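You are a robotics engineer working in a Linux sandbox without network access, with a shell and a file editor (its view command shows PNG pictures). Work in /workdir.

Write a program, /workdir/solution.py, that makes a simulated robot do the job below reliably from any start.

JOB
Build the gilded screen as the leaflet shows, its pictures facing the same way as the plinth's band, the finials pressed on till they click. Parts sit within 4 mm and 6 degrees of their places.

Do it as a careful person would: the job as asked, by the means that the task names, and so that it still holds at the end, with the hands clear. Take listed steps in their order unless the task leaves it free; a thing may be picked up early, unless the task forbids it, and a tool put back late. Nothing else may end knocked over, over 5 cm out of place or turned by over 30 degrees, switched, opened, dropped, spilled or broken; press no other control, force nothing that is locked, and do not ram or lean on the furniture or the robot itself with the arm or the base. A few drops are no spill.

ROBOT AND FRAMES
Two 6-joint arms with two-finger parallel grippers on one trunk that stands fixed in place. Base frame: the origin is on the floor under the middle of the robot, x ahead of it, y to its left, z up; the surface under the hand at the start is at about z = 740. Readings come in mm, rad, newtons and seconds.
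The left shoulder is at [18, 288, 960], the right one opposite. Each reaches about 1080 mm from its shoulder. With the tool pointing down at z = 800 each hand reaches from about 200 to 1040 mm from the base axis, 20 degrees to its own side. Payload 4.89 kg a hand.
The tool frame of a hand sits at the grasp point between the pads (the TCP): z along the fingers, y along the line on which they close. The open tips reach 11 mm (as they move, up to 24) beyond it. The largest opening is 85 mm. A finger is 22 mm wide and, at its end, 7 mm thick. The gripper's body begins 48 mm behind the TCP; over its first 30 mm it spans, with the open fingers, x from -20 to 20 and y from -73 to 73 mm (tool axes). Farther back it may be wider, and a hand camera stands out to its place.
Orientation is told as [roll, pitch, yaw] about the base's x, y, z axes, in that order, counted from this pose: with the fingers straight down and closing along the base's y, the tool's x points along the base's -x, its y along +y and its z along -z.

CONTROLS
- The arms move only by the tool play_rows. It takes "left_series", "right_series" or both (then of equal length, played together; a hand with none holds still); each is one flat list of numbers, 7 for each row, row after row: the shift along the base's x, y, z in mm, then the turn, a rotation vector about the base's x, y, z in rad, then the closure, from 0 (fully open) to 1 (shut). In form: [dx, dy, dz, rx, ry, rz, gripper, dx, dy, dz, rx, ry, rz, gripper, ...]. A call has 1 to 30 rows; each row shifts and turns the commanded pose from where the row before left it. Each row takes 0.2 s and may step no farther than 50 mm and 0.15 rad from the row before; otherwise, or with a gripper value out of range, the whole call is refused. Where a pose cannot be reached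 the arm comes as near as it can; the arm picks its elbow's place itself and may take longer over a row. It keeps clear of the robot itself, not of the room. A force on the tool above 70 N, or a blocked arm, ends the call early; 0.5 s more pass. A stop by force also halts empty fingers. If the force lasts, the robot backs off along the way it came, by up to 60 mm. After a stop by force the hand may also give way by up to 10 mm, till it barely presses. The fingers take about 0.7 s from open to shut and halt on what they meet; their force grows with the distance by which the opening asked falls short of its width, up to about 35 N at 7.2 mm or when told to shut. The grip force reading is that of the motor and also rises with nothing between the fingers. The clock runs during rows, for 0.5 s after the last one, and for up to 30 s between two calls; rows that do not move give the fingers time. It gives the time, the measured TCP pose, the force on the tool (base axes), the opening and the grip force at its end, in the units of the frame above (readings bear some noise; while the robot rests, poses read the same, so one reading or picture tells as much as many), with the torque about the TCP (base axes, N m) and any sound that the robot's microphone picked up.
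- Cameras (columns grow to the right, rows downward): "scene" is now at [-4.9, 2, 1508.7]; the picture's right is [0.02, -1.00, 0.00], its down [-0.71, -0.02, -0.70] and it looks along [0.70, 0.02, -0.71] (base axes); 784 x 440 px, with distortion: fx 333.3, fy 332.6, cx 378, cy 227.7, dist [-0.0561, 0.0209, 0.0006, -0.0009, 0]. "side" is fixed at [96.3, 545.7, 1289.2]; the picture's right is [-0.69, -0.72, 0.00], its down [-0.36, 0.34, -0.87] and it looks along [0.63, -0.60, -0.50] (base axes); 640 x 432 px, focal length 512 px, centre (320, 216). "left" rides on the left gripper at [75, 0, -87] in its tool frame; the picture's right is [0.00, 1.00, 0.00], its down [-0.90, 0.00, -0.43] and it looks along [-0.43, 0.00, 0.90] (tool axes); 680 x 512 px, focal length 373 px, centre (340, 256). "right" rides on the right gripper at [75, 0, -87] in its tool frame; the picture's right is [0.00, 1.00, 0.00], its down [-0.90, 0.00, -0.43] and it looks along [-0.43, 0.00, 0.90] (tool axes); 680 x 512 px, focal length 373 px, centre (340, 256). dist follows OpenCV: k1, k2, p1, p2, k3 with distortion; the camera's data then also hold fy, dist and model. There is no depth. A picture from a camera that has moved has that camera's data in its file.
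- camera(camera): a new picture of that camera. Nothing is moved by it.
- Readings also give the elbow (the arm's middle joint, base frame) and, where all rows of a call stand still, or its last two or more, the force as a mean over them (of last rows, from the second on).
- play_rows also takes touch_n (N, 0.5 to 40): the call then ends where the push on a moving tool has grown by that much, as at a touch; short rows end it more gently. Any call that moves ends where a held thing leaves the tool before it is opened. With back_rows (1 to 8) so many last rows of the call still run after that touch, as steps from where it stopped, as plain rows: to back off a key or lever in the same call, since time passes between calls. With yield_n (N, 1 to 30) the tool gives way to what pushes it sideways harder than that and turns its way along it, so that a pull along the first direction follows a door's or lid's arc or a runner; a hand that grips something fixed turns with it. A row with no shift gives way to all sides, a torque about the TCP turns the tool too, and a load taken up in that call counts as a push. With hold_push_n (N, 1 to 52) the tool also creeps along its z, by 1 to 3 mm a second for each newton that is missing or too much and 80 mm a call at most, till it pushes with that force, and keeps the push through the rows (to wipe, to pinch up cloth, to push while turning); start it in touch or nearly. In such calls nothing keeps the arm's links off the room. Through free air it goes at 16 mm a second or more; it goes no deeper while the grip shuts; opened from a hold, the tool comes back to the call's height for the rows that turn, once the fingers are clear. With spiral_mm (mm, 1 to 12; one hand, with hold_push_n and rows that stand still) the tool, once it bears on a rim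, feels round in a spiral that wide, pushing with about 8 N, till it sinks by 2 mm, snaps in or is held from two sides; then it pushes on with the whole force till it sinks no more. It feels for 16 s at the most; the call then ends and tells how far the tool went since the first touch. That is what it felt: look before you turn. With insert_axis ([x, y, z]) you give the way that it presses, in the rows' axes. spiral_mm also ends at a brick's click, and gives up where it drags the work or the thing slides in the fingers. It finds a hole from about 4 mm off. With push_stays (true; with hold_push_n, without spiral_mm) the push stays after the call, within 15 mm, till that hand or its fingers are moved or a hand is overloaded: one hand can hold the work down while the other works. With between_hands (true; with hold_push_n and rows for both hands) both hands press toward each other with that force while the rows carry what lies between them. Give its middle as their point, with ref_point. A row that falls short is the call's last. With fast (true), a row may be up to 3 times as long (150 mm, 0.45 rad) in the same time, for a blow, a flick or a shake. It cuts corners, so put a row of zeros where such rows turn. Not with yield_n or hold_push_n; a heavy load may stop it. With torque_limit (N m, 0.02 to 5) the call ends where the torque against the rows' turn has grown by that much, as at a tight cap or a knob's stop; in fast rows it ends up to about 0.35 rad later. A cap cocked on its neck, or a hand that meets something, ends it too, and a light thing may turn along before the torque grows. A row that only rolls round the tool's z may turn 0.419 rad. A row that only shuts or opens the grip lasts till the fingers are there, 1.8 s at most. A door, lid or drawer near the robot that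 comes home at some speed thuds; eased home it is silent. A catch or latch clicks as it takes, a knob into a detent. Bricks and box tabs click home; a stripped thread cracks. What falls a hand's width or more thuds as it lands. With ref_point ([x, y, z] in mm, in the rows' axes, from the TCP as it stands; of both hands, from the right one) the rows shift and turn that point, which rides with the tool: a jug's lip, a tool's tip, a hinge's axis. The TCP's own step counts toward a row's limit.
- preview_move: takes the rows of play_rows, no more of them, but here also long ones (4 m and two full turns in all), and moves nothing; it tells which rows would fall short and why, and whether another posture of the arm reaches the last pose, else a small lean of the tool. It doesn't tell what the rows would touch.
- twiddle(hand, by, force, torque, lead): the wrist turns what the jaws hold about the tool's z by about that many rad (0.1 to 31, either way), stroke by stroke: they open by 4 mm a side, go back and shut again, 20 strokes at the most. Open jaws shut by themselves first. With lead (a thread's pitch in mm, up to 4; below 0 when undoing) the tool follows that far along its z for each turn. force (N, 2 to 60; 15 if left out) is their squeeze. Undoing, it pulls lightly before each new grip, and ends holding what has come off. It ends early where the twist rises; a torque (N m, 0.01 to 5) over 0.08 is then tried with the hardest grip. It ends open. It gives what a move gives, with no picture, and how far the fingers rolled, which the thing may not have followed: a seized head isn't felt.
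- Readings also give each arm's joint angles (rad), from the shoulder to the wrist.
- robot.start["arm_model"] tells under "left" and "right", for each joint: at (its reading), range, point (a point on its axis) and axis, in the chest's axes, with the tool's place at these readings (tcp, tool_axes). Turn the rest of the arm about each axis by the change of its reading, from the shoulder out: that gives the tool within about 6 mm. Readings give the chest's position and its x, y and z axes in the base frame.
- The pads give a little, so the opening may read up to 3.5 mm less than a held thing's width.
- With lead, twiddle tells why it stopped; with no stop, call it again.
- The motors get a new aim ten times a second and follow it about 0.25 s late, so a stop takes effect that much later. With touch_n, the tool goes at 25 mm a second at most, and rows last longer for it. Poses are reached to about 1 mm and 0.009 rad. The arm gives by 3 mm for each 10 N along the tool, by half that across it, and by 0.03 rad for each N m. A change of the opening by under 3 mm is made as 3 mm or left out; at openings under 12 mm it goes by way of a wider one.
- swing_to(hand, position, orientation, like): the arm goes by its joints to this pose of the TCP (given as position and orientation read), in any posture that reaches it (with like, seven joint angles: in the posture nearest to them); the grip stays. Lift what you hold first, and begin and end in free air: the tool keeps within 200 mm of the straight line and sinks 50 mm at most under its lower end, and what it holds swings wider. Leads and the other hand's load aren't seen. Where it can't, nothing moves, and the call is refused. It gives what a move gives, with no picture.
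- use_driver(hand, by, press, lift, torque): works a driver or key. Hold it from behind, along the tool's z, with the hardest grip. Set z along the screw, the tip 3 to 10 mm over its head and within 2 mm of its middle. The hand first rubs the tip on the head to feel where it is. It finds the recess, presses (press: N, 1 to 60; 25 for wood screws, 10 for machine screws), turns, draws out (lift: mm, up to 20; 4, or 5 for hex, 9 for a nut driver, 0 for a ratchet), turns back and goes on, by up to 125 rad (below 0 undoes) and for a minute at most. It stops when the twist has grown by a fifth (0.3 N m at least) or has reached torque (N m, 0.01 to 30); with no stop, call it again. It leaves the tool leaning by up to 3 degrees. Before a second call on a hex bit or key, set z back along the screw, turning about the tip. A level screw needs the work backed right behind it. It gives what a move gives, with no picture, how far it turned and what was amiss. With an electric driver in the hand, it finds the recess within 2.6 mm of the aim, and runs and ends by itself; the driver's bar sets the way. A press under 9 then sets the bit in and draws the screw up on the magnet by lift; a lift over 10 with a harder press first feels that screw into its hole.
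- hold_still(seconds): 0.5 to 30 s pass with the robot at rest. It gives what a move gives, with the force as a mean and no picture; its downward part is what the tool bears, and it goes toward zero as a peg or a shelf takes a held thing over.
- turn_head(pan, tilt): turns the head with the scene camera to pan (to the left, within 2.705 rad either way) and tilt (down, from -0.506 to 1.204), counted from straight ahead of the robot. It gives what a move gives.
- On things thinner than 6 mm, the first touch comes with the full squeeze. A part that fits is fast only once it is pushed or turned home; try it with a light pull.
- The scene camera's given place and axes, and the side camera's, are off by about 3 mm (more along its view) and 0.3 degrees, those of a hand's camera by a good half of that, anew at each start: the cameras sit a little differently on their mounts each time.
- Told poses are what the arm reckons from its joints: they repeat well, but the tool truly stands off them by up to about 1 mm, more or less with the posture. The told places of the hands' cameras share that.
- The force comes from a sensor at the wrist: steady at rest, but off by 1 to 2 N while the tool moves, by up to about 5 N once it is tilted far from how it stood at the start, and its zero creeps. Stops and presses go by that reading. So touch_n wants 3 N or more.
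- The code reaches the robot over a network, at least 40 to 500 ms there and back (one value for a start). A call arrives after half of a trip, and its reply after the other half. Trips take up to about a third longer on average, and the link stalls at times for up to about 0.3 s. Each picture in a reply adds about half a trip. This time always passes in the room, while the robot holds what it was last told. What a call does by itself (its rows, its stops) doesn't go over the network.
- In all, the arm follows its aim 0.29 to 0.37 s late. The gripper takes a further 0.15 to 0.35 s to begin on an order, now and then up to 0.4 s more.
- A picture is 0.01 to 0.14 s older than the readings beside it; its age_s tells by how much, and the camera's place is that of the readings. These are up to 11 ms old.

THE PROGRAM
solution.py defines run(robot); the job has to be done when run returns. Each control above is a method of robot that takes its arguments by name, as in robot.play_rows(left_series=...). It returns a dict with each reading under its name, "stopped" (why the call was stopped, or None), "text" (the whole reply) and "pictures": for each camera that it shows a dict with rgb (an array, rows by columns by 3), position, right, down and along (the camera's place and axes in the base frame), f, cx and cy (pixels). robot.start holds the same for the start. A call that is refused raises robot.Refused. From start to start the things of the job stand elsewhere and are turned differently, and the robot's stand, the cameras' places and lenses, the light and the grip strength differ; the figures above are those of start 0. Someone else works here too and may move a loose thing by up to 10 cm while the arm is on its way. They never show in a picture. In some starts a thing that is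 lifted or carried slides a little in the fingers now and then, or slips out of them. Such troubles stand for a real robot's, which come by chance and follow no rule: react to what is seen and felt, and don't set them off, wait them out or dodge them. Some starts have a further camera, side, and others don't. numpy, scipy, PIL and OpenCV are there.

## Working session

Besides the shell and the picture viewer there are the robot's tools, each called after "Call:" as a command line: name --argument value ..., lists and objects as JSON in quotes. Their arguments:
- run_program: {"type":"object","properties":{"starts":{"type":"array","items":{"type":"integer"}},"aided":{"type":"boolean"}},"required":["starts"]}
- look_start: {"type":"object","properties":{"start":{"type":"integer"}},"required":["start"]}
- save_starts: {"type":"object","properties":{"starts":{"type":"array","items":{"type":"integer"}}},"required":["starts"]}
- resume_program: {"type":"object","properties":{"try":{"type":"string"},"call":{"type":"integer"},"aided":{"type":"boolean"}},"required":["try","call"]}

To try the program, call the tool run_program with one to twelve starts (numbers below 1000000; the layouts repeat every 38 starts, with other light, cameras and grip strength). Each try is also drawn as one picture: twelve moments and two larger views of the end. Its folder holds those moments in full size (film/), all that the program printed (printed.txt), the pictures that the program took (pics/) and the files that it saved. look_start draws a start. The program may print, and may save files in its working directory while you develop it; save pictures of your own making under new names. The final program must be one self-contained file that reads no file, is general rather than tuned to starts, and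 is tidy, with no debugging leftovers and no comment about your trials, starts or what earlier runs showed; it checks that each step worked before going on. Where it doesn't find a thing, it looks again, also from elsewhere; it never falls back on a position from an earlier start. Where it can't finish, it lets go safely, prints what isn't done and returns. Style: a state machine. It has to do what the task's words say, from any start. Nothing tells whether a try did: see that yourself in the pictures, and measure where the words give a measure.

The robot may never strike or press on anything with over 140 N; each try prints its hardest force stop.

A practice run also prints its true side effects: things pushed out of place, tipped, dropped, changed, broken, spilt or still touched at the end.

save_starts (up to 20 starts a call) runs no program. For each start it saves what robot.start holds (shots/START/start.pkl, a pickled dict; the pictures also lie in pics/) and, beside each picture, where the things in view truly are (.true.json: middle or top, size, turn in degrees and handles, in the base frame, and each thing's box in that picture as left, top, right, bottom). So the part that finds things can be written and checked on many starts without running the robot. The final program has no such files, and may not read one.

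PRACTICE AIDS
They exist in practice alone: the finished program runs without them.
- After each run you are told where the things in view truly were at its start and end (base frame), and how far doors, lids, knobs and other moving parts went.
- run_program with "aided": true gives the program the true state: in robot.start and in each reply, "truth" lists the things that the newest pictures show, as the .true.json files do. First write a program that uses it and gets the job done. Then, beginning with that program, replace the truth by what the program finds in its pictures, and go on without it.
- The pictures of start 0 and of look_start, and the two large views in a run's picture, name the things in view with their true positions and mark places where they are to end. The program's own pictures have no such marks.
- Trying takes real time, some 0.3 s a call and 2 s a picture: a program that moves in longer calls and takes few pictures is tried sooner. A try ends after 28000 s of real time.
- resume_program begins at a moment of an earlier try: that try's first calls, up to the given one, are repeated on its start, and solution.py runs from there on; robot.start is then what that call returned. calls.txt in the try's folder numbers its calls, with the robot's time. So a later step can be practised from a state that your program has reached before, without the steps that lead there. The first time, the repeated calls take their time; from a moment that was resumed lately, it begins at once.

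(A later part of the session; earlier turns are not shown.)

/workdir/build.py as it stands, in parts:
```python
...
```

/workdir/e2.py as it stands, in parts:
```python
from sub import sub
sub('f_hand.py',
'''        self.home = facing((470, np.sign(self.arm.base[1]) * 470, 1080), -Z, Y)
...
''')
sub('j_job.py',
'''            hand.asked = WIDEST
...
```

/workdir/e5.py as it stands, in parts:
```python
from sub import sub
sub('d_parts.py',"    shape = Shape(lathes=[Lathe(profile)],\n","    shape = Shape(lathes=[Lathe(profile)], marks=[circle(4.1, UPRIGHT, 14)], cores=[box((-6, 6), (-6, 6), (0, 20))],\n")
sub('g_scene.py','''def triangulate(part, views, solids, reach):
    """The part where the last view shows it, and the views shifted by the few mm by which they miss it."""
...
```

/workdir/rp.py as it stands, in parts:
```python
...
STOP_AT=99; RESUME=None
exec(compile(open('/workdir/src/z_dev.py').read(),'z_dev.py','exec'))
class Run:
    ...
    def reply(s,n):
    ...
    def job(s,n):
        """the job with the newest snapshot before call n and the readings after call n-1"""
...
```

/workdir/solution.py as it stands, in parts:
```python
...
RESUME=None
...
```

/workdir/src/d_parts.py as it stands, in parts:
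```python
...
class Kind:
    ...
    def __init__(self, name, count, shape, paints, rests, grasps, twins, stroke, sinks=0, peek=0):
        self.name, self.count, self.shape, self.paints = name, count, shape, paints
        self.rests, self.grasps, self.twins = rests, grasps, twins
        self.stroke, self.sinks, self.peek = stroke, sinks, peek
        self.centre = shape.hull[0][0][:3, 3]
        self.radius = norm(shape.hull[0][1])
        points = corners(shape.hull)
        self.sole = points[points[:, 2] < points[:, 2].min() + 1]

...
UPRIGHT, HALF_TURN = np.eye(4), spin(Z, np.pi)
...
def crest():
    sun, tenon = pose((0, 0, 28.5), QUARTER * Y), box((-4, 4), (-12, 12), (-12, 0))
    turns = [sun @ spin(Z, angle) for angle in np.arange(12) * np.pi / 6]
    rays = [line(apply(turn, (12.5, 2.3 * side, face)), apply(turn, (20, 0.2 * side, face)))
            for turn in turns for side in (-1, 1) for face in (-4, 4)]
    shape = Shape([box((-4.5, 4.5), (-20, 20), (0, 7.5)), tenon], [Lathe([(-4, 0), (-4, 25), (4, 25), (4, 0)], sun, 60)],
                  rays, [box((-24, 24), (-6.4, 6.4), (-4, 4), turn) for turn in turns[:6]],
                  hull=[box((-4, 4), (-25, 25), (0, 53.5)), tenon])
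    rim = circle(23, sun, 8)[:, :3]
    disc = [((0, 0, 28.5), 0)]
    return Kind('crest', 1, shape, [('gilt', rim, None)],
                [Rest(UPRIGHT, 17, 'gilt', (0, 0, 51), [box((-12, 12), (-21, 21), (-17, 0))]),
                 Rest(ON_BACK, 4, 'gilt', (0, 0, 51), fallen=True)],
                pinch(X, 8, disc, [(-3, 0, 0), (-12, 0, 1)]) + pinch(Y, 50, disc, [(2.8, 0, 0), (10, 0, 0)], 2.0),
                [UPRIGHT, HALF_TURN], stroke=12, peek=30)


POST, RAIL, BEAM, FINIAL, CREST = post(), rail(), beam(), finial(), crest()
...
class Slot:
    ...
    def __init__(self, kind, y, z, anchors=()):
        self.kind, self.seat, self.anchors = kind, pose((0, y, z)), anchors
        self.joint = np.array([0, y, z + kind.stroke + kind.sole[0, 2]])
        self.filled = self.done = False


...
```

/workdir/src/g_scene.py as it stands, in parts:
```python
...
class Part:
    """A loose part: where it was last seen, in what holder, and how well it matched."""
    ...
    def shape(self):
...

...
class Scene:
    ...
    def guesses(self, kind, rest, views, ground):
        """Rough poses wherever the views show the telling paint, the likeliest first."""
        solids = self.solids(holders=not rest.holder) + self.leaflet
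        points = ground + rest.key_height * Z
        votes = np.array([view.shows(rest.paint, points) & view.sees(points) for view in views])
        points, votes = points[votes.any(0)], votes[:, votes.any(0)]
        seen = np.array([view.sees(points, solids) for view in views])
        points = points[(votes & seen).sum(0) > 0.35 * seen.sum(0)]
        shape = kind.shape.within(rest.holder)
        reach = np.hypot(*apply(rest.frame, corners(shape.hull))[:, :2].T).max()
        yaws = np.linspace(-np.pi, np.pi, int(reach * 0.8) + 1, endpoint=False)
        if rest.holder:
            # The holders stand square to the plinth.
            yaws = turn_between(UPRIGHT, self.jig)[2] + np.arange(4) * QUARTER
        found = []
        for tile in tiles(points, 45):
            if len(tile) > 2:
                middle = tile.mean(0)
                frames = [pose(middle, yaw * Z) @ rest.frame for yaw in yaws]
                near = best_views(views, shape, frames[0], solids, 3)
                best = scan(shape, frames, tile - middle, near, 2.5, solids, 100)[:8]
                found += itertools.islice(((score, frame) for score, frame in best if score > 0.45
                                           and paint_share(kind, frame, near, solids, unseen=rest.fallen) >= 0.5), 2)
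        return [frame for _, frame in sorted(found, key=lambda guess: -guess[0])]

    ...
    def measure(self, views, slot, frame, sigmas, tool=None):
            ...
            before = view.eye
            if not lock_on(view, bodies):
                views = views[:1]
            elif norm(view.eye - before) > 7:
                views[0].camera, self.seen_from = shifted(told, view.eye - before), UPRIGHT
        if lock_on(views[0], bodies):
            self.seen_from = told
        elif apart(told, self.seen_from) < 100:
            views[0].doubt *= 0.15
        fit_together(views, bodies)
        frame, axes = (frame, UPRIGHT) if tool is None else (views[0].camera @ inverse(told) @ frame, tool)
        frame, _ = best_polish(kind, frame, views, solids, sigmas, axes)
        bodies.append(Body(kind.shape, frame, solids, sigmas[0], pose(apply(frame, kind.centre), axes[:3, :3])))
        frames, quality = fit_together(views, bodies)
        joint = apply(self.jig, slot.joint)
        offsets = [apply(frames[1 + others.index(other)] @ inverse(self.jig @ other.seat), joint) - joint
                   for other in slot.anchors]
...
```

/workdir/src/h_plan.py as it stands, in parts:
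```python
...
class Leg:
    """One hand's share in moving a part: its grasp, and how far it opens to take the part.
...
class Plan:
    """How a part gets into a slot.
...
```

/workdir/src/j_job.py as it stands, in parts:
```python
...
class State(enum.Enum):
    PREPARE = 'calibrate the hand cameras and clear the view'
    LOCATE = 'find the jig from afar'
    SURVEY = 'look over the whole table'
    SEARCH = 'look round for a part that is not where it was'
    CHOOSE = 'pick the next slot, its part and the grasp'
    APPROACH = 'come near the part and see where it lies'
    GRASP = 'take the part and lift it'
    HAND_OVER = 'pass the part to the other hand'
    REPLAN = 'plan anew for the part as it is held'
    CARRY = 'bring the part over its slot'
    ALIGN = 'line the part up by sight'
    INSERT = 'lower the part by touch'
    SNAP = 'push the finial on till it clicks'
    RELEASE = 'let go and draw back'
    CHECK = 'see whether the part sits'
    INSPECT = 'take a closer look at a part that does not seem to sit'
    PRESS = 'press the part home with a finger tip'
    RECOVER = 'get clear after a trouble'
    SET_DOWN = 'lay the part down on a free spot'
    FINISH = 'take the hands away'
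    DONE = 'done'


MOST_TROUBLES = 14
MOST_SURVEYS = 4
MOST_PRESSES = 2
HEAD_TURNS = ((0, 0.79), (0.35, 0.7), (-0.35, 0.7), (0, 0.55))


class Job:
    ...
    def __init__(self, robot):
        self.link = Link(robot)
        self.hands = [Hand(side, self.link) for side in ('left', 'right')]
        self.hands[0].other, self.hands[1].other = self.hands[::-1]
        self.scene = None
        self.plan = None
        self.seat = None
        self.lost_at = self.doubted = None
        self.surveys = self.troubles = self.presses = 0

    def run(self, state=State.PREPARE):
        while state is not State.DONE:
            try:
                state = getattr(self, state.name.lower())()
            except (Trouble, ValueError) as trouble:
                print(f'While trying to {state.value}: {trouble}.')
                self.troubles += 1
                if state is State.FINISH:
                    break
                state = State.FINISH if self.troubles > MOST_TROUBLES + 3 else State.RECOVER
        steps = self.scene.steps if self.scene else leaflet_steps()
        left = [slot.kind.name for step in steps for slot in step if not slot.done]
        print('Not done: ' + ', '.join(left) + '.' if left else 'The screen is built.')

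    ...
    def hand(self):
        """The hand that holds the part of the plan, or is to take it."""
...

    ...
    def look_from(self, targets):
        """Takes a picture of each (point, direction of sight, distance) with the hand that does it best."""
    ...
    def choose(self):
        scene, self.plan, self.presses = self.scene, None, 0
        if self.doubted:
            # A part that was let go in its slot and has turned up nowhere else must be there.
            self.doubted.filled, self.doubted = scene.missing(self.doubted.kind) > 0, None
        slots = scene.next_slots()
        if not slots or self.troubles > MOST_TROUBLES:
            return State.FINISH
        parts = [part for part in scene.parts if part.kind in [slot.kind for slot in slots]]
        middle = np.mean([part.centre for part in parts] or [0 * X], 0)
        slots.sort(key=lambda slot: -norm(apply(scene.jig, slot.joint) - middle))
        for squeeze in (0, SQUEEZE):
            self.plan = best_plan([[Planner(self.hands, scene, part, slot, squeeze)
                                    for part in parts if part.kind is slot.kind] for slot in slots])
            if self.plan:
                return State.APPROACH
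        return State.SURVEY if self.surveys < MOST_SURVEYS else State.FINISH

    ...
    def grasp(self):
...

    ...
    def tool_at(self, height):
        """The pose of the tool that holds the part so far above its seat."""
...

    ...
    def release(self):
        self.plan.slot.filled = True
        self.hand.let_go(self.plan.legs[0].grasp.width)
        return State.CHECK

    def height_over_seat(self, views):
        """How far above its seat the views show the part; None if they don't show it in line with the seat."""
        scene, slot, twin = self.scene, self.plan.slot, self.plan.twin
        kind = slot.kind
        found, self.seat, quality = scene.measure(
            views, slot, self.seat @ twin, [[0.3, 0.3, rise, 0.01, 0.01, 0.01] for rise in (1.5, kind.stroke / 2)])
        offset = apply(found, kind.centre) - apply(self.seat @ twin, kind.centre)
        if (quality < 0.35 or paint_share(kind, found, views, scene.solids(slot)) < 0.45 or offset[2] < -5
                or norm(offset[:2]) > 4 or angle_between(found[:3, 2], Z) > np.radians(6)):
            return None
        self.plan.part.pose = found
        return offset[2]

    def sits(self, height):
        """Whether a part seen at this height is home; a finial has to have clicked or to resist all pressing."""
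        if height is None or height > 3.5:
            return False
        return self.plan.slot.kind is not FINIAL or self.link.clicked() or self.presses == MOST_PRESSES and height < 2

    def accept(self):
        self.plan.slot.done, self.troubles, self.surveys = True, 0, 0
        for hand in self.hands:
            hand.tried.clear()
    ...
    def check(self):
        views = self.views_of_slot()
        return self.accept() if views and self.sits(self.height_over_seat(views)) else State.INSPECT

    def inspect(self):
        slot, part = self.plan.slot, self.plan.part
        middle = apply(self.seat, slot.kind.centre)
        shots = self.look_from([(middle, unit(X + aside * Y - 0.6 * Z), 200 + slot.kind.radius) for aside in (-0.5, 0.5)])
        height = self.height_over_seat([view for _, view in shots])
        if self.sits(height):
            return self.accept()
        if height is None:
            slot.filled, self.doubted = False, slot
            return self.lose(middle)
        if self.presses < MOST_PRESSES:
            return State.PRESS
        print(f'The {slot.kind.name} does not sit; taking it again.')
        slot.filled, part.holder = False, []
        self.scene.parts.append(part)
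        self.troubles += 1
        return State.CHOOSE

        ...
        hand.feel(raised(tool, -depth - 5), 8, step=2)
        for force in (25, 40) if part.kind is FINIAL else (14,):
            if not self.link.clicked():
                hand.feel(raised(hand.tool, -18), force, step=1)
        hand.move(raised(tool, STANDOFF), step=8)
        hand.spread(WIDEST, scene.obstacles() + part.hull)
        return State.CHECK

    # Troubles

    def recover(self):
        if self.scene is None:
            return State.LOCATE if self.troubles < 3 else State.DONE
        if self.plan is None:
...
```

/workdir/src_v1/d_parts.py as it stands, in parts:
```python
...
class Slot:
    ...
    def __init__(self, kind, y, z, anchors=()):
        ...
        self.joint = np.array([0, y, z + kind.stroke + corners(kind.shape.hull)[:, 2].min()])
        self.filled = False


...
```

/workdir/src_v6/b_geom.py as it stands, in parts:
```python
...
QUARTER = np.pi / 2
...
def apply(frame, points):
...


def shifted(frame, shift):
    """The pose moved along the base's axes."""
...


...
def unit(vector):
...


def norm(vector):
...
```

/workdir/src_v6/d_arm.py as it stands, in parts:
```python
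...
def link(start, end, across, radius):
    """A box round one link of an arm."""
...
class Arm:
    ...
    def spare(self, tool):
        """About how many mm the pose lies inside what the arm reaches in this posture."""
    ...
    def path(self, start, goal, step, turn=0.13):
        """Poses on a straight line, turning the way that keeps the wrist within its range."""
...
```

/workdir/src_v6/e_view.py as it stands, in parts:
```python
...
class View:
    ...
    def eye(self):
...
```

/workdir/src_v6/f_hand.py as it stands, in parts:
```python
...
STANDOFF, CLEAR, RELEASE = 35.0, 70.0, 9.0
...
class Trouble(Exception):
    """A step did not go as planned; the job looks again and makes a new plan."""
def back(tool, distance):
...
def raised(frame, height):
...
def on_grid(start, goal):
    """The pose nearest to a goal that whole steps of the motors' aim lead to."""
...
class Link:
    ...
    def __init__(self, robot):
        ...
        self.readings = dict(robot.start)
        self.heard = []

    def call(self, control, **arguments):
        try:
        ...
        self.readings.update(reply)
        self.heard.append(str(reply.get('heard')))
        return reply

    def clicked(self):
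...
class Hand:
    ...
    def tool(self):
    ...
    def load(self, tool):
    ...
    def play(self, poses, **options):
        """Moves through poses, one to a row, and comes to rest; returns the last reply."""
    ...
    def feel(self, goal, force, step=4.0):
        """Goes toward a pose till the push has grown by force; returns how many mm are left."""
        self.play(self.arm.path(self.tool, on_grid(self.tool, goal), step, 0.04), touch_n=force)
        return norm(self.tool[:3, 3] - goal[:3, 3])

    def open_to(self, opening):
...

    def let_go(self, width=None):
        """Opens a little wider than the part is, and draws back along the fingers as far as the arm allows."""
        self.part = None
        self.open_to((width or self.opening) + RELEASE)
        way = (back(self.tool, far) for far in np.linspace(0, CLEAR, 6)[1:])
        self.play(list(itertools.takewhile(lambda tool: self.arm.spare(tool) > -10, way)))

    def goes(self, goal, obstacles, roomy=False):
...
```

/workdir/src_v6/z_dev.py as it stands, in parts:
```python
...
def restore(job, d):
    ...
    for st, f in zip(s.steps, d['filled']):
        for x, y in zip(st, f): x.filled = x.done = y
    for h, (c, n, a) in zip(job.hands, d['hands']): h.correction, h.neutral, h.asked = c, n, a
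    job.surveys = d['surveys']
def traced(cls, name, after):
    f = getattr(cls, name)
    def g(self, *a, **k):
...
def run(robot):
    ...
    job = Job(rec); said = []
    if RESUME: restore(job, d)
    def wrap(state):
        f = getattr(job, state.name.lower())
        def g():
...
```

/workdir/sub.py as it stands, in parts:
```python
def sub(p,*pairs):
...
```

View /workdir/v/o.png

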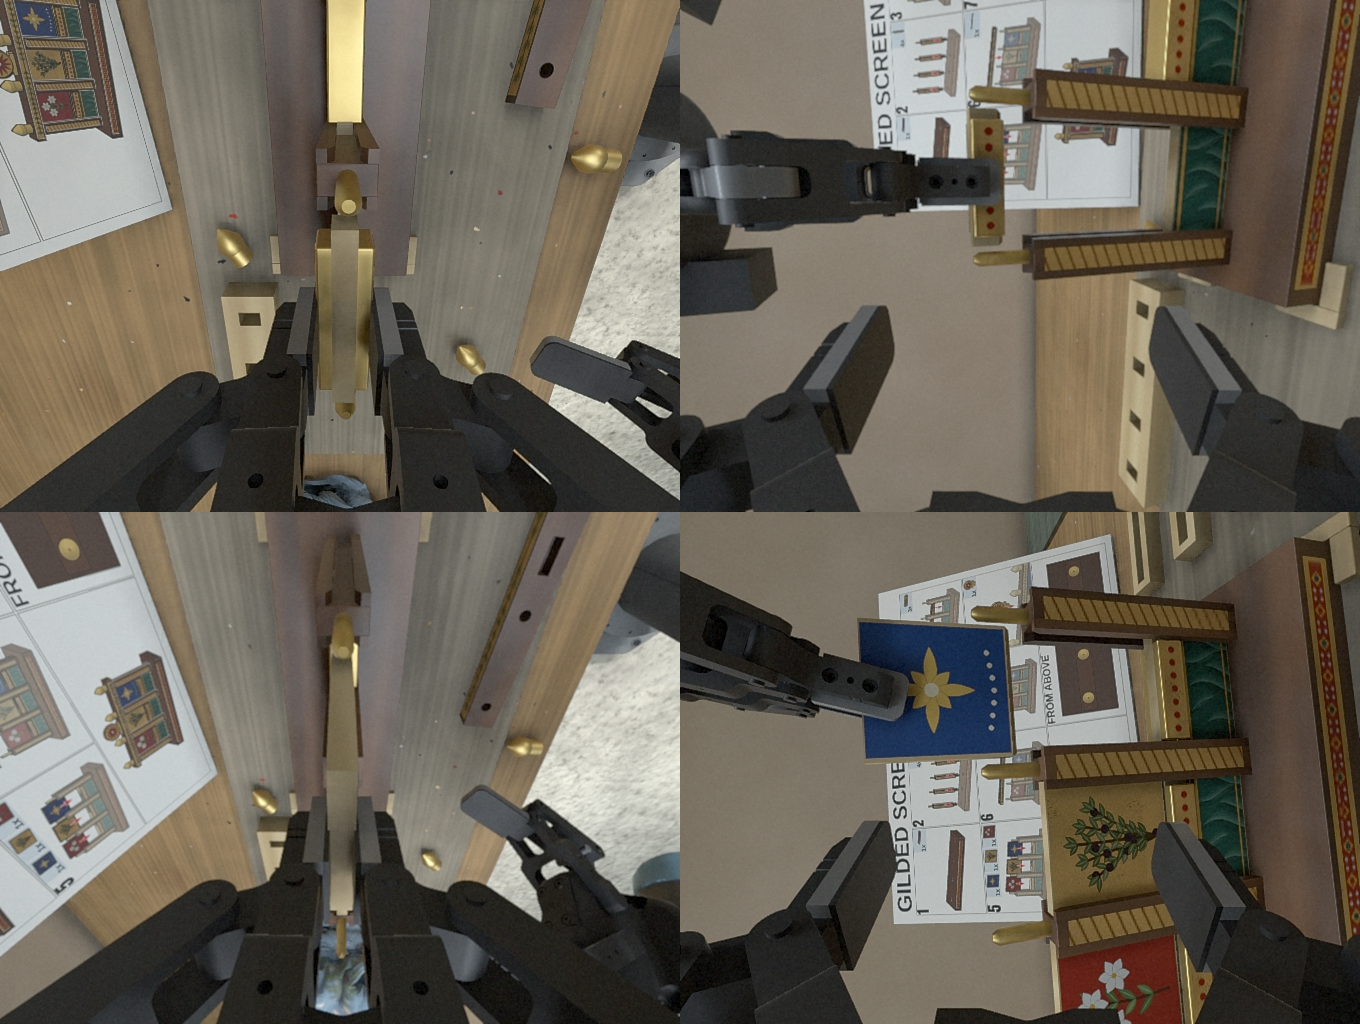

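```bash
cd /workdir && cat > e6.py <<'EOF'
from sub import sub
sub('f_hand.py',
'''        self.heard = []

''','''        self.heard, self.popped = [], False

''',
'''        self.heard.append(str(reply.get('heard')))
''','''        self.heard.append(str(reply.get('heard')))
        self.popped |= 'pop' in self.heard[-1]
''',
'''    def let_go(self, width=None):
        """Opens a little wider than the part is, and draws back along the fingers as far as the arm allows."""
        self.part = None
        self.open_to((width or self.opening) + RELEASE)
        way = (back(self.tool, far) for far in np.linspace(0, CLEAR, 6)[1:])
        self.play(list(itertools.takewhile(lambda tool: self.arm.spare(tool) > -10, way)))
''','''    def let_go(self, width=None, lift=2.0):
        """Opens a little wider than the part is, rises, and draws back by touch as far as the arm allows."""
        self.part = None
        self.open_to((width or self.opening) + RELEASE)
        way = (back(raised(self.tool, lift), far) for far in np.linspace(0, CLEAR, 15))
        way = list(itertools.takewhile(lambda tool: self.arm.spare(tool) > -10, way))
        if self.play(way[:1] + way, touch_n=8)['stopped']:
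            raise Trouble(f'the {self.side} hand caught on something as it drew back')
''')
sub('j_job.py',
'''    RECOVER = ''','''    REVIEW = 'see whether the finials and the crest are still on'
    RECOVER = ''',
'''        self.lost_at = self.doubted = None
''','''        self.lost_at = self.doubted = self.suspects = None
        self.finished = {}
''',
'''        if not slots or self.troubles > MOST_TROUBLES:
            return State.FINISH
''','''        if self.troubles > MOST_TROUBLES:
            return State.FINISH
        if not slots:
            return State.REVIEW
''',
'''        self.plan.slot.filled = True
        self.hand.let_go(self.plan.legs[0].grasp.width)
        return State.CHECK

    def height_over_seat(self, views):
        """How far above its seat the views show the part; None if they don't show it in line with the seat."""
        scene, slot, twin = self.scene, self.plan.slot, self.plan.twin
        kind = slot.kind
''','''        self.plan.slot.filled = True
        slid = max(self.tool_at(self.plan.sink)[2, 3] - self.hand.tool[2, 3], 0)
        self.hand.let_go(self.plan.legs[0].grasp.width, slid + (5 if self.plan.slot.kind is FINIAL else 2))
        return State.CHECK

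    def height_over_seat(self, plan, views):
        """How far above its seat the views show a part; None if they don't show it in line with the seat."""
        scene, slot, twin = self.scene, plan.slot, plan.twin
        kind, self.seat = slot.kind, scene.jig @ slot.seat
''',
'''        self.plan.part.pose = found
        return offset[2]

    def sits(self, height):
        """Whether a part seen at this height is home; a finial has to have clicked or to resist all pressing."""
        if height is None or height > 3.5:
            return False
        return self.plan.slot.kind is not FINIAL or self.link.clicked() or self.presses == MOST_PRESSES and height < 2

    def accept(self):
        self.plan.slot.done, self.troubles, self.surveys = True, 0, 0
''','''        plan.part.pose = found
        return offset[2]

    def sits(self, height):
        """Whether a part seen at this height is home; a finial has to have clicked or to resist all pressing."""
        if height is None or height > HOME:
            return False
        return self.plan.slot.kind is not FINIAL or self.link.clicked() or self.presses == MOST_PRESSES and height < 2

    def accept(self):
        self.finished[self.plan.slot], self.troubles, self.surveys = self.plan, 0, 0
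''',
'''self.sits(self.height_over_seat(views))''','''self.sits(self.height_over_seat(self.plan, views))''',
'''        height = self.height_over_seat([view for _, view in shots])''','''        height = self.height_over_seat(self.plan, [view for _, view in shots])''',
'''    # Troubles
''','''    def review(self):
        if self.suspects is None:
            plans = [plan for slot, plan in self.finished.items() if slot.kind in (FINIAL, CREST)]
            self.suspects = [plan for plan in plans if plan.slot.kind is FINIAL and self.link.popped]
            shots = self.look_from([(apply(self.scene.jig, (0, y, 140)), unit(X - 0.5 * Z), 270) for y in (-50, 50)])
            for plan in plans:
                height = self.height_over_seat(plan, [copy.copy(view) for _, view in shots])
                if plan not in self.suspects and (height is None or height > HOME):
                    self.suspects.append(plan)
        if not self.suspects:
            return State.FINISH
        self.plan = self.finished.pop(self.suspects.pop().slot)
        self.seat = self.scene.jig @ self.plan.slot.seat
        self.link.heard.clear()
        return State.INSPECT

    # Troubles
''',
'''for slot in step if not slot.done]''','''for slot in step if slot not in self.finished]''',
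'''MOST_PRESSES = 2
''','''MOST_PRESSES = 2
# How far above its seat a part may be seen and still count as home.
HOME = 3.5
''')
sub('d_parts.py',
'''        self.filled = self.done = False
''','''        self.filled = False
''',
'''        self.centre = shape.hull''','''        self.two_faced = any(normal is None or normal[0] > 0 for _, _, normal in paints)
        self.centre = shape.hull''',
'''                [UPRIGHT, HALF_TURN], stroke=12, peek=30)''','''                [UPRIGHT], stroke=12, peek=30)''')
sub('g_scene.py',
'''np.arange(4) * QUARTER
        found = []''','''np.arange(2 if kind.two_faced else 4) * QUARTER
        found = []''',
'''            views[0].doubt *= 0.15''','''            views[0].doubt = 0.15 * views[0].doubt''')
sub('z_dev.py',
'''        for x, y in zip(st, f): x.filled = x.done = y
''','''        for x, y in zip(st, f):
            x.filled = y
            if y: job.finished[x] = Plan(0, Part(x.kind, s.jig @ x.seat), x, [Leg(job.hands[0], x.kind.grasps[0], 40)], UPRIGHT, 0)
    for h in job.hands: h.grip = np.eye(4)
''',
'''    if RESUME: restore(job, d)
''','''    if RESUME: restore(job, d)
    if 'before' in globals(): before(job)
''')
EOF
python e6.py; grep -n "\.done" src/*.py; export OMP_NUM_THREADS=1; timeout 280 python t24.py 020_start150 020_start151 020_start121 020_start145 016_start7 018_start27; grep "^CHOOSE" runs/020_start142/log.txt | tail -7
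```

```text
36 n18: 30s po q50 d2.0| gr q67 d0.6| li q54 d1.7| st q59 d1.6| ol q65 d1.2| cr q66 d1.0| be q71 d1.2| ra q57 d1.9| fi q60 d1.1| 330MB
37 n18: 30s po q50 d1.1| gr q68 d1.1| li q62 d1.9| st q59 d1.4| ol q61 d1.6| cr q67 d2.0| be q58 d1.9| ra q47 d3.4| fi q53 d1.2| 329MB
7 n18: 34s po q61 d0.9| gr q78 d1.1| li q62 d1.1| st q66 d1.4| ol q73 d1.2| cr q73 d1.1| be q83 d0.9| ra q53 d1.3| fi!3 q54 d0.9| 342MB
31 n18: 29s po q55 d0.7| gr q65 d0.9| li!0 q100 d0.0| st q60 d0.4| ol q56 d0.5| cr q68 d2.3| be q63 d0.8| ra q60 d1.3| fi q61 d2.3| 329MB
7 n15: 27s po q54 d2.0| gr q55 d1.0| li q42 d1.5| st q51 d0.9| ol q57 d1.3| cr q55 d0.4| be q64 d0.4| ra q61 d2.4| fi q52 d7.8| 329MB
27 n15: 29s po q61 d1.3| gr q69 d1.2| li q60 d1.8| st q64 d1.5| ol q67 d1.6| cr q67 d0.6| be q82 d1.1| ra q53 d2.0| fi q61 d4.9| 342MB
CHOOSE call 563 t 1345.5 real 1972
CHOOSE call 591 t 1416.8 real 2075
CHOOSE call 630 t 1515.8 real 2232
CHOOSE call 660 t 1591.7 real 2354
CHOOSE call 667 t 1614.8 real 2374
CHOOSE call 693 t 1671.3 real 2466
CHOOSE call 723 t 1741.3 real 2571
```

```bash
cd /workdir && cat > x4.py <<'EOF'
def before(job): job.link.popped = True
EOF
python build.py dev resume=020_start142:591 exp=x4.py
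```

```text
(no output)
```

Call:
resume_program --try "020_start142" --call 591

```text
start 142: the program ran to its end; ended at 2242 s after 294 calls; force stops 0; side effects: none; picture: runs/021_start142/film.png
truly, at the start (base frame, mm): grooved post middle [694.0, 415.0, 848.0], turned -90.0 degrees; grooved post middle [694.0, 360.0, 848.0], turned -90.0 degrees; grooved post middle [694.0, 305.0, 848.0], turned -90.0 degrees; grooved post middle [694.0, 250.0, 848.0], turned -90.0 degrees; short green panel middle [654.0, -290.0, 776.0], turned -90.0 degrees; gilded rail middle [525.0, 461.0, 758.0], turned 86.0 degrees; short green panel middle [599.0, -190.0, 776.0], turned -90.0 degrees; gilded rail middle [766.0, 371.0, 748.0], turned 81.0 degrees; short green panel middle [599.0, -290.0, 776.0], turned -90.0 degrees; gilded rail middle [535.0, 330.0, 760.0], turned -81.0 degrees; lily panel middle [709.0, -290.0, 792.0], turned -90.0 degrees; olive panel middle [654.0, -190.0, 792.0], turned -90.0 degrees; star panel middle [709.0, -190.0, 792.0], turned -90.0 degrees; top beam middle [470.0, 11.0, 761.0], turned 78.0 degrees; sun crest middle [539.0, -290.0, 789.0], turned -90.0 degrees; acorn finial middle [477.0, 368.0, 763.0], turned 93.0 degrees
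truly, at the end (base frame, mm): grooved post middle [616.0, 178.0, 852.0], turned 90.0 degrees; grooved post middle [617.0, 96.0, 852.0], turned 90.0 degrees; grooved post middle [617.0, 13.0, 852.0], turned 90.0 degrees; grooved post middle [618.0, -68.0, 852.0], turned -90.0 degrees; short green panel middle [617.0, -27.0, 802.0], turned 90.0 degrees; gilded rail middle [617.0, 54.0, 830.0], turned 90.0 degrees; short green panel middle [617.0, 55.0, 802.0], turned -89.0 degrees; gilded rail middle [617.0, 137.0, 830.0], turned -90.0 degrees; short green panel middle [617.0, 137.0, 802.0], turned -90.0 degrees; gilded rail middle [617.0, -27.0, 830.0], turned 90.0 degrees; lily panel middle [616.0, 136.0, 874.0], turned -90.0 degrees; olive panel middle [617.0, 55.0, 874.0], turned -90.0 degrees; star panel middle [617.0, -27.0, 874.0], turned -89.0 degrees; top beam middle [618.0, 55.0, 921.0], turned 90.0 degrees; sun crest middle [617.0, 55.0, 951.0], turned 91.0 degrees; acorn finial middle [618.0, -68.0, 948.0], turned 151.0 degrees
built 19 calls 294 t 2242 real 1122 cpu 106 MB 177 PRE:fini PRE:fini PRE:fini PRE:fini PRE:fini PRE:fini PRE:fini PRE:fini
```

```bash
cd /workdir; grep -v "paint\|camera" runs/021_start142/log.txt | awk '/^RELEASE/{c=6} c>0{print; c--}' | cut -c1-170 | head -14; grep -v "paint\|camera" runs/021_start142/log.txt | awk '/^REVIEW/{p=1} p{print}' | grep -v "^   #" | cut -c1-170 | head -50
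```

```text
RELEASE call 25 t 1475.1 real 87
   #26 r 2 rows [0.0 0.0 0.0]  -> [598.9 13.7 947.4] F [-0.4 -3.7 2.0] w 29.7  
   #27 r 17 rows [-69.9 -0.3 7.9] {'touch_n': 8} -> [529.4 13.7 954.7] F [-0.7 -2.3 1.9] w 29.7  
CHECK call 27 t 1480.7 real 93
  measure 2 q 0.58 off [0.0 0.4 0.5 -0.3 -0.3] moved [-0.5 0.3 1.3 0.3 -0.3 0.0] anchor [-0.3 -0.2] jig [616.1 54.2 781.6 0.3] 1s
CHOOSE call 29 t 1480.7 real 95
RELEASE call 52 t 1538.6 real 184
   #53 l 2 rows [0.0 0.0 0.0]  -> [600.6 95.3 941.4] F [-2.7 -1.3 0.9] w 29.7  
   #54 l 17 rows [-70.0 -0.3 8.5] {'touch_n': 8} -> [530.9 95.6 949.9] F [-2.5 -0.9 0.3] w 29.7  
CHECK call 54 t 1544.3 real 191
  measure 2 q 0.54 off [0.8 0.2 1.3 0.1 -0.2] moved [0.3 -0.1 0.6 0.2 0.1 -0.1] anchor [-0.4 0.0] jig [618.1 54.4 781.6 0.4] 1s
CHOOSE call 56 t 1544.3 real 193
RELEASE call 84 t 1613.1 real 299
   #85 l 2 rows [0.0 0.0 0.0]  -> [624.2 192.8 947.3] F [0.9 1.2 -3.4] w 29.0  
REVIEW call 116 t 1688.7 real 402
  measure 2 q 0.58 off [-0.0 0.4 1.4 -0.3 -0.4] moved [1.8 1.4 2.1 0.4 -0.3 0.1] anchor [0.3 -0.1] jig [617.3 55.8 781.6 0.3] 1s
  measure 2 q 0.59 off [0.2 0.8 1.2 -0.3 -0.4] moved [-0.0 0.3 1.9 0.4 -0.3 0.0] anchor [0.0 -0.5] jig [617.0 55.8 781.6 0.4] 1s
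  measure 2 q 0.59 off [-0.1 0.2 1.4 -0.1 -0.5] moved [0.2 0.1 2.0 0.5 -0.1 0.0] anchor [0.2 0.0] jig [617.1 55.7 781.6 0.4] 1s
  measure 2 q 0.53 off [-0.1 -0.7 1.8 -0.2 0.3] moved [0.1 0.2 2.2 0.3 -0.2 -0.0] anchor [0.3 0.5] jig [617.0 55.7 781.6 0.3] 1s
  measure 2 q 0.63 off [0.1 0.3 0.5 0.2 -0.1 -0.1] moved [0.7 0.5 1.1 0.2 -0.1 -0.1] anchor [0.3 0.2] jig [617.3 55.7 781.6 0.4] 1s
INSPECT call 124 t 1713.3 real 431
  measure 2 q 0.61 off [0.3 -0.0 1.5 -0.3 0.3] moved [-0.1 1.0 0.5 0.4 -0.1 -0.0] anchor [0.3 0.2] jig [617.7 55.2 781.6 0.4] 1s
PRESS call 129 t 1728.9 real 446
  TROUBLE the left hand fell short of its goal: None
  PRINT While trying to press the part home with a finger tip: the left hand fell short of its goal: None.
RECOVER call 138 t 1761.6 real 501
CHECK call 140 t 1767.2 real 506
  measure 2 q 0.55 off [0.7 -0.1 1.2 -0.3 0.4] moved [0.8 -0.7 1.3 0.4 -0.2 -0.2] anchor [-0.4 0.3] jig [615.9 54.7 781.6 0.2] 1s
INSPECT call 142 t 1767.2 real 508
  measure 2 q 0.62 off [0.6 0.0 1.4 -0.3 0.2] moved [-1.6 1.7 0.5 0.3 -0.1 0.2] anchor [-0.1 -0.2] jig [618.0 55.4 781.6 0.3] 1s
PRESS call 152 t 1796.4 real 536
  TROUBLE the left hand fell short of its goal: None
  PRINT While trying to press the part home with a finger tip: the left hand fell short of its goal: None.
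RECOVER call 160 t 1827.5 real 587
CHECK call 162 t 1833.1 real 591
  measure 2 q 0.55 off [0.8 0.1 1.0 -0.2 0.2] moved [0.8 -1.1 1.0 0.3 -0.1 -0.2] anchor [-0.4 0.3] jig [615.8 54.8 781.6 0.1] 1s
CHOOSE call 164 t 1833.1 real 594
REVIEW call 164 t 1833.1 real 594
INSPECT call 164 t 1833.1 real 594
  measure 2 q 0.67 off [0.1 -0.6 1.4 -0.4 0.2] moved [2.3 -0.3 0.5 -0.2 -0.4 0.2] anchor [0.2 0.0] jig [618.0 55.0 781.6 0.3] 1s
PRESS call 174 t 1862.4 real 624
  TROUBLE the right hand fell short of its goal: None
  PRINT While trying to press the part home with a finger tip: the right hand fell short of its goal: None.
RECOVER call 181 t 1891.3 real 669
CHECK call 183 t 1896.9 real 673
  lock False [0.0 0.0 0.0]
  measure 2 q 0.59 off [-0.3 0.1 0.8 0.0 -0.0] moved [-0.3 -0.3 -0.3 0.0 0.0 -0.3] anchor [0.2 -0.2] jig [617.5 54.7 781.6 0.0] 1s
INSPECT call 185 t 1896.9 real 675
  measure 2 q 0.7 off [0.3 -0.5 1.1 -0.4 0.3] moved [0.8 -0.3 0.6 -0.3 -0.4 0.2] anchor [0.5 0.2] jig [617.7 54.7 781.6 0.2] 1s
PRESS call 193 t 1921.6 real 697
  TROUBLE the right hand fell short of its goal: None
  PRINT While trying to press the part home with a finger tip: the right hand fell short of its goal: None.
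RECOVER call 200 t 1949.8 real 747
CHECK call 202 t 1955.6 real 752
  lock False [0.0 0.0 0.0]
  measure 2 q 0.59 off [0.2 0.7 0.9 -0.0 -0.6] moved [-0.6 0.2 0.1 0.6 -0.0 -0.1] anchor [-0.3 -0.4] jig [617.1 54.6 781.6 0.2] 1s
CHOOSE call 204 t 1955.6 real 754
REVIEW call 204 t 1955.6 real 754
INSPECT call 204 t 1955.6 real 754
  measure 2 q 0.73 off [0.3 0.4 0.8 -0.4 -0.3] moved [1.4 1.0 0.1 0.3 -0.4 0.3] anchor [-0.1 -0.5] jig [618.1 55.7 781.6 0.5] 1s
PRESS call 213 t 1987.2 real 783
  TROUBLE the left hand fell short of its goal: None
  PRINT While trying to press the part home with a finger tip: the left hand fell short of its goal: None.
RECOVER call 221 t 2018.5 real 829
```

```bash
cd /workdir && grep -v "paint\|camera" runs/021_start142/log.txt | awk '/^PRESS call (129|174)/{c=15} c>0{print; c--}' | cut -c1-170; python - <<'EOF'
import pickle
R=pickle.load(open('/workdir/runs/021_start142/rec.pkl','rb'))['replies']
for n in (136,137,138):
    r=R[n-1][1]; print(n,r['text'][:420].replace('\n',' | '))
EOF
```

```text
PRESS call 129 t 1728.9 real 446
   #130 l 2 rows [0.0 0.0 0.0]  -> [438.6 590.6 1099.8] F [-1.6 -0.4 -0.8] w 0.0  
   #131 l 13 rows [179.0 -416.0 -76.0]  -> [617.9 173.8 1024.5] F [-1.1 0.4 -0.6] w 0.0  
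   #132 r 2 rows [0.0 0.0 0.0]  -> [440.0 -590.2 1100.1] F [0.6 0.3 -0.1] w 85.0  
   #133 r 17 rows [35.0 400.3 -81.9]  -> [475.2 -190.8 1018.2] F [-0.5 -0.4 1.2] w 85.0  
   #134 r 17 rows [33.0 376.7 -77.1]  -> [509.3 185.3 941.9] F [-0.9 -1.9 2.1] w 85.0  
   #135 l 23 rows [-1.0 0.0 -42.0] {'touch_n': 8} -> [618.2 173.8 989.0] F [-1.8 -0.7 0.9] w 0.0 stopped in row 22 (left hand): touch 
   #136 l 20 rows [0.0 0.0 -18.0] {'touch_n': 25} -> [618.7 173.7 988.9] F [-2.0 0.0 2.8] w 0.0 stopped in row 16 (left hand): touch 
   #137 l 20 rows [0.0 0.0 -18.0] {'touch_n': 40} -> [619.8 173.9 988.2] F [-2.6 0.1 36.5] w 0.0  
   #138 l 6 rows [-2.0 1.0 36.0]  -> [615.6 175.5 1007.2] F [-2.6 0.3 -0.9] w 0.0  
  TROUBLE the left hand fell short of its goal: None
  PRINT While trying to press the part home with a finger tip: the left hand fell short of its goal: None.
RECOVER call 138 t 1761.6 real 501
   #139 l 2 rows [0.0 0.0 0.0]  -> [615.6 175.6 1007.3] F [-1.8 0.2 -0.4] w 10.1  
   #140 l 17 rows [0.6 0.7 72.0] {'touch_n': 8} -> [615.6 175.5 1078.6] F [-2.1 0.2 -0.8] w 10.1  
PRESS call 174 t 1862.4 real 624
   #175 r 2 rows [0.0 0.0 0.0]  -> [439.8 -590.3 1100.4] F [0.3 0.5 -0.3] w 0.0  
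   #176 r 19 rows [182.0 686.0 -76.0]  -> [621.5 95.7 1024.7] F [0.4 0.3 0.4] w 0.0  
   #177 l 21 rows [84.0 -547.0 -125.0]  -> [524.9 44.5 976.2] F [-3.6 -1.5 1.4] w 84.7  
   #178 r 23 rows [0.0 0.0 -42.0] {'touch_n': 8} -> [621.8 95.7 989.4] F [0.0 0.5 1.3] w 0.0 stopped in row 23 (right hand): touch 
   #179 r 20 rows [0.0 0.0 -18.0] {'touch_n': 25} -> [622.8 96.2 989.5] F [0.8 0.4 2.4] w 0.0 stopped in row 17 (right hand): touch 
   #180 r 20 rows [0.0 0.0 -18.0] {'touch_n': 40} -> [622.5 96.5 988.7] F [-1.2 0.2 31.4] w 0.0  
   #181 r 6 rows [-1.0 -1.0 35.0]  -> [621.1 94.8 1006.8] F [1.1 0.1 -0.4] w 0.0  
  TROUBLE the right hand fell short of its goal: None
  PRINT While trying to press the part home with a finger tip: the right hand fell short of its goal: None.
RECOVER call 181 t 1891.3 real 669
   #182 r 2 rows [0.0 0.0 0.0]  -> [621.1 94.9 1006.8] F [0.7 -0.1 -0.2] w 10.1  
   #183 r 17 rows [0.6 0.6 72.0] {'touch_n': 8} -> [620.7 94.6 1078.3] F [0.1 1.2 0.1] w 10.1  
CHECK call 183 t 1896.9 real 673
  lock False [0.0 0.0 0.0]
136 time_s: 1755.1 | left_position: [618.7, 173.7, 988.9] | left_orientation: [0.005, -0.009, -0.004] | left_wrist_force: [-2.0, 0.0, 2.8] | left_torque: [0.01, -0.23, -0.01] | left_width: 0.0 | left_finger_force: 21.0 | left_joint angles: [0.197, 0.302, 0.0, 1.621, 1.93, 1.578, 0.194] | left_elbow: [183.2, 388.0, 1366.1] | right_position: [509.4, 185.2, 942.1] | right_orientation: [-1.399, 0.811, 1.778] | right_wrist_force: [-0.8, -2.1, 2.4]
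137 time_s: 1759.7 | left_position: [619.8, 173.9, 988.2] | left_orientation: [0.007, -0.012, -0.004] | left_wrist_force: [-2.6, 0.1, 36.5] | left_torque: [0.13, -0.02, 0.04] | left_width: 0.0 | left_finger_force: 21.6 | left_joint angles: [0.195, 0.305, 0.0, 1.621, 1.937, 1.58, 0.194] | left_elbow: [184.0, 388.1, 1365.1] | right_position: [508.8, 184.9, 942.5] | right_orientation: [-1.4, 0.811, 1.776] | right_wrist_force: [-0.9, -2.0, 2.5] | r
138 time_s: 1761.6 | left_position: [615.6, 175.5, 1007.2] | left_orientation: [-0.002, 0.009, -0.002] | left_wrist_force: [-2.6, 0.3, -0.9] | left_torque: [-0.05, -0.37, 0.0] | left_width: 0.0 | left_finger_force: 20.8 | left_joint angles: [0.19, 0.288, 0.0, 1.588, 1.866, 1.567, 0.188] | left_elbow: [177.0, 390.0, 1368.0] | right_position: [509.4, 185.2, 942.1] | right_orientation: [-1.4, 0.812, 1.779] | right_wrist_force: [-1.0, -1.7, 2.8] | 
```

```bash
cd /workdir && cat > e6.py <<'EOF'
from sub import sub
sub('f_hand.py',
'''        self.play(self.arm.path(self.tool, on_grid(self.tool, goal), step, 0.04), touch_n=force)
        return norm(self.tool[:3, 3] - goal[:3, 3])
''','''        reply = self.play(self.arm.path(self.tool, on_grid(self.tool, goal), step, 0.04), touch_n=force)
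        short = self.tool[:3, 3] - goal[:3, 3]
        if norm(short) > 3 and not reply['stopped']:
            # Without a stop the motors go on aiming at the goal, so the push has to be taken back.
            self.play(self.arm.path(self.tool, shifted(self.tool, short), 10))
        return norm(short)
''')
sub('j_job.py',
'''a finial has to have clicked or to resist all pressing."""''','''a finial has to have clicked or to have been pressed."""''',
'''self.link.clicked() or self.presses == MOST_PRESSES and height < 2''','''self.link.clicked() or self.presses > 0''')
EOF
python e6.py; python build.py dev
```

```text
(no output)
```

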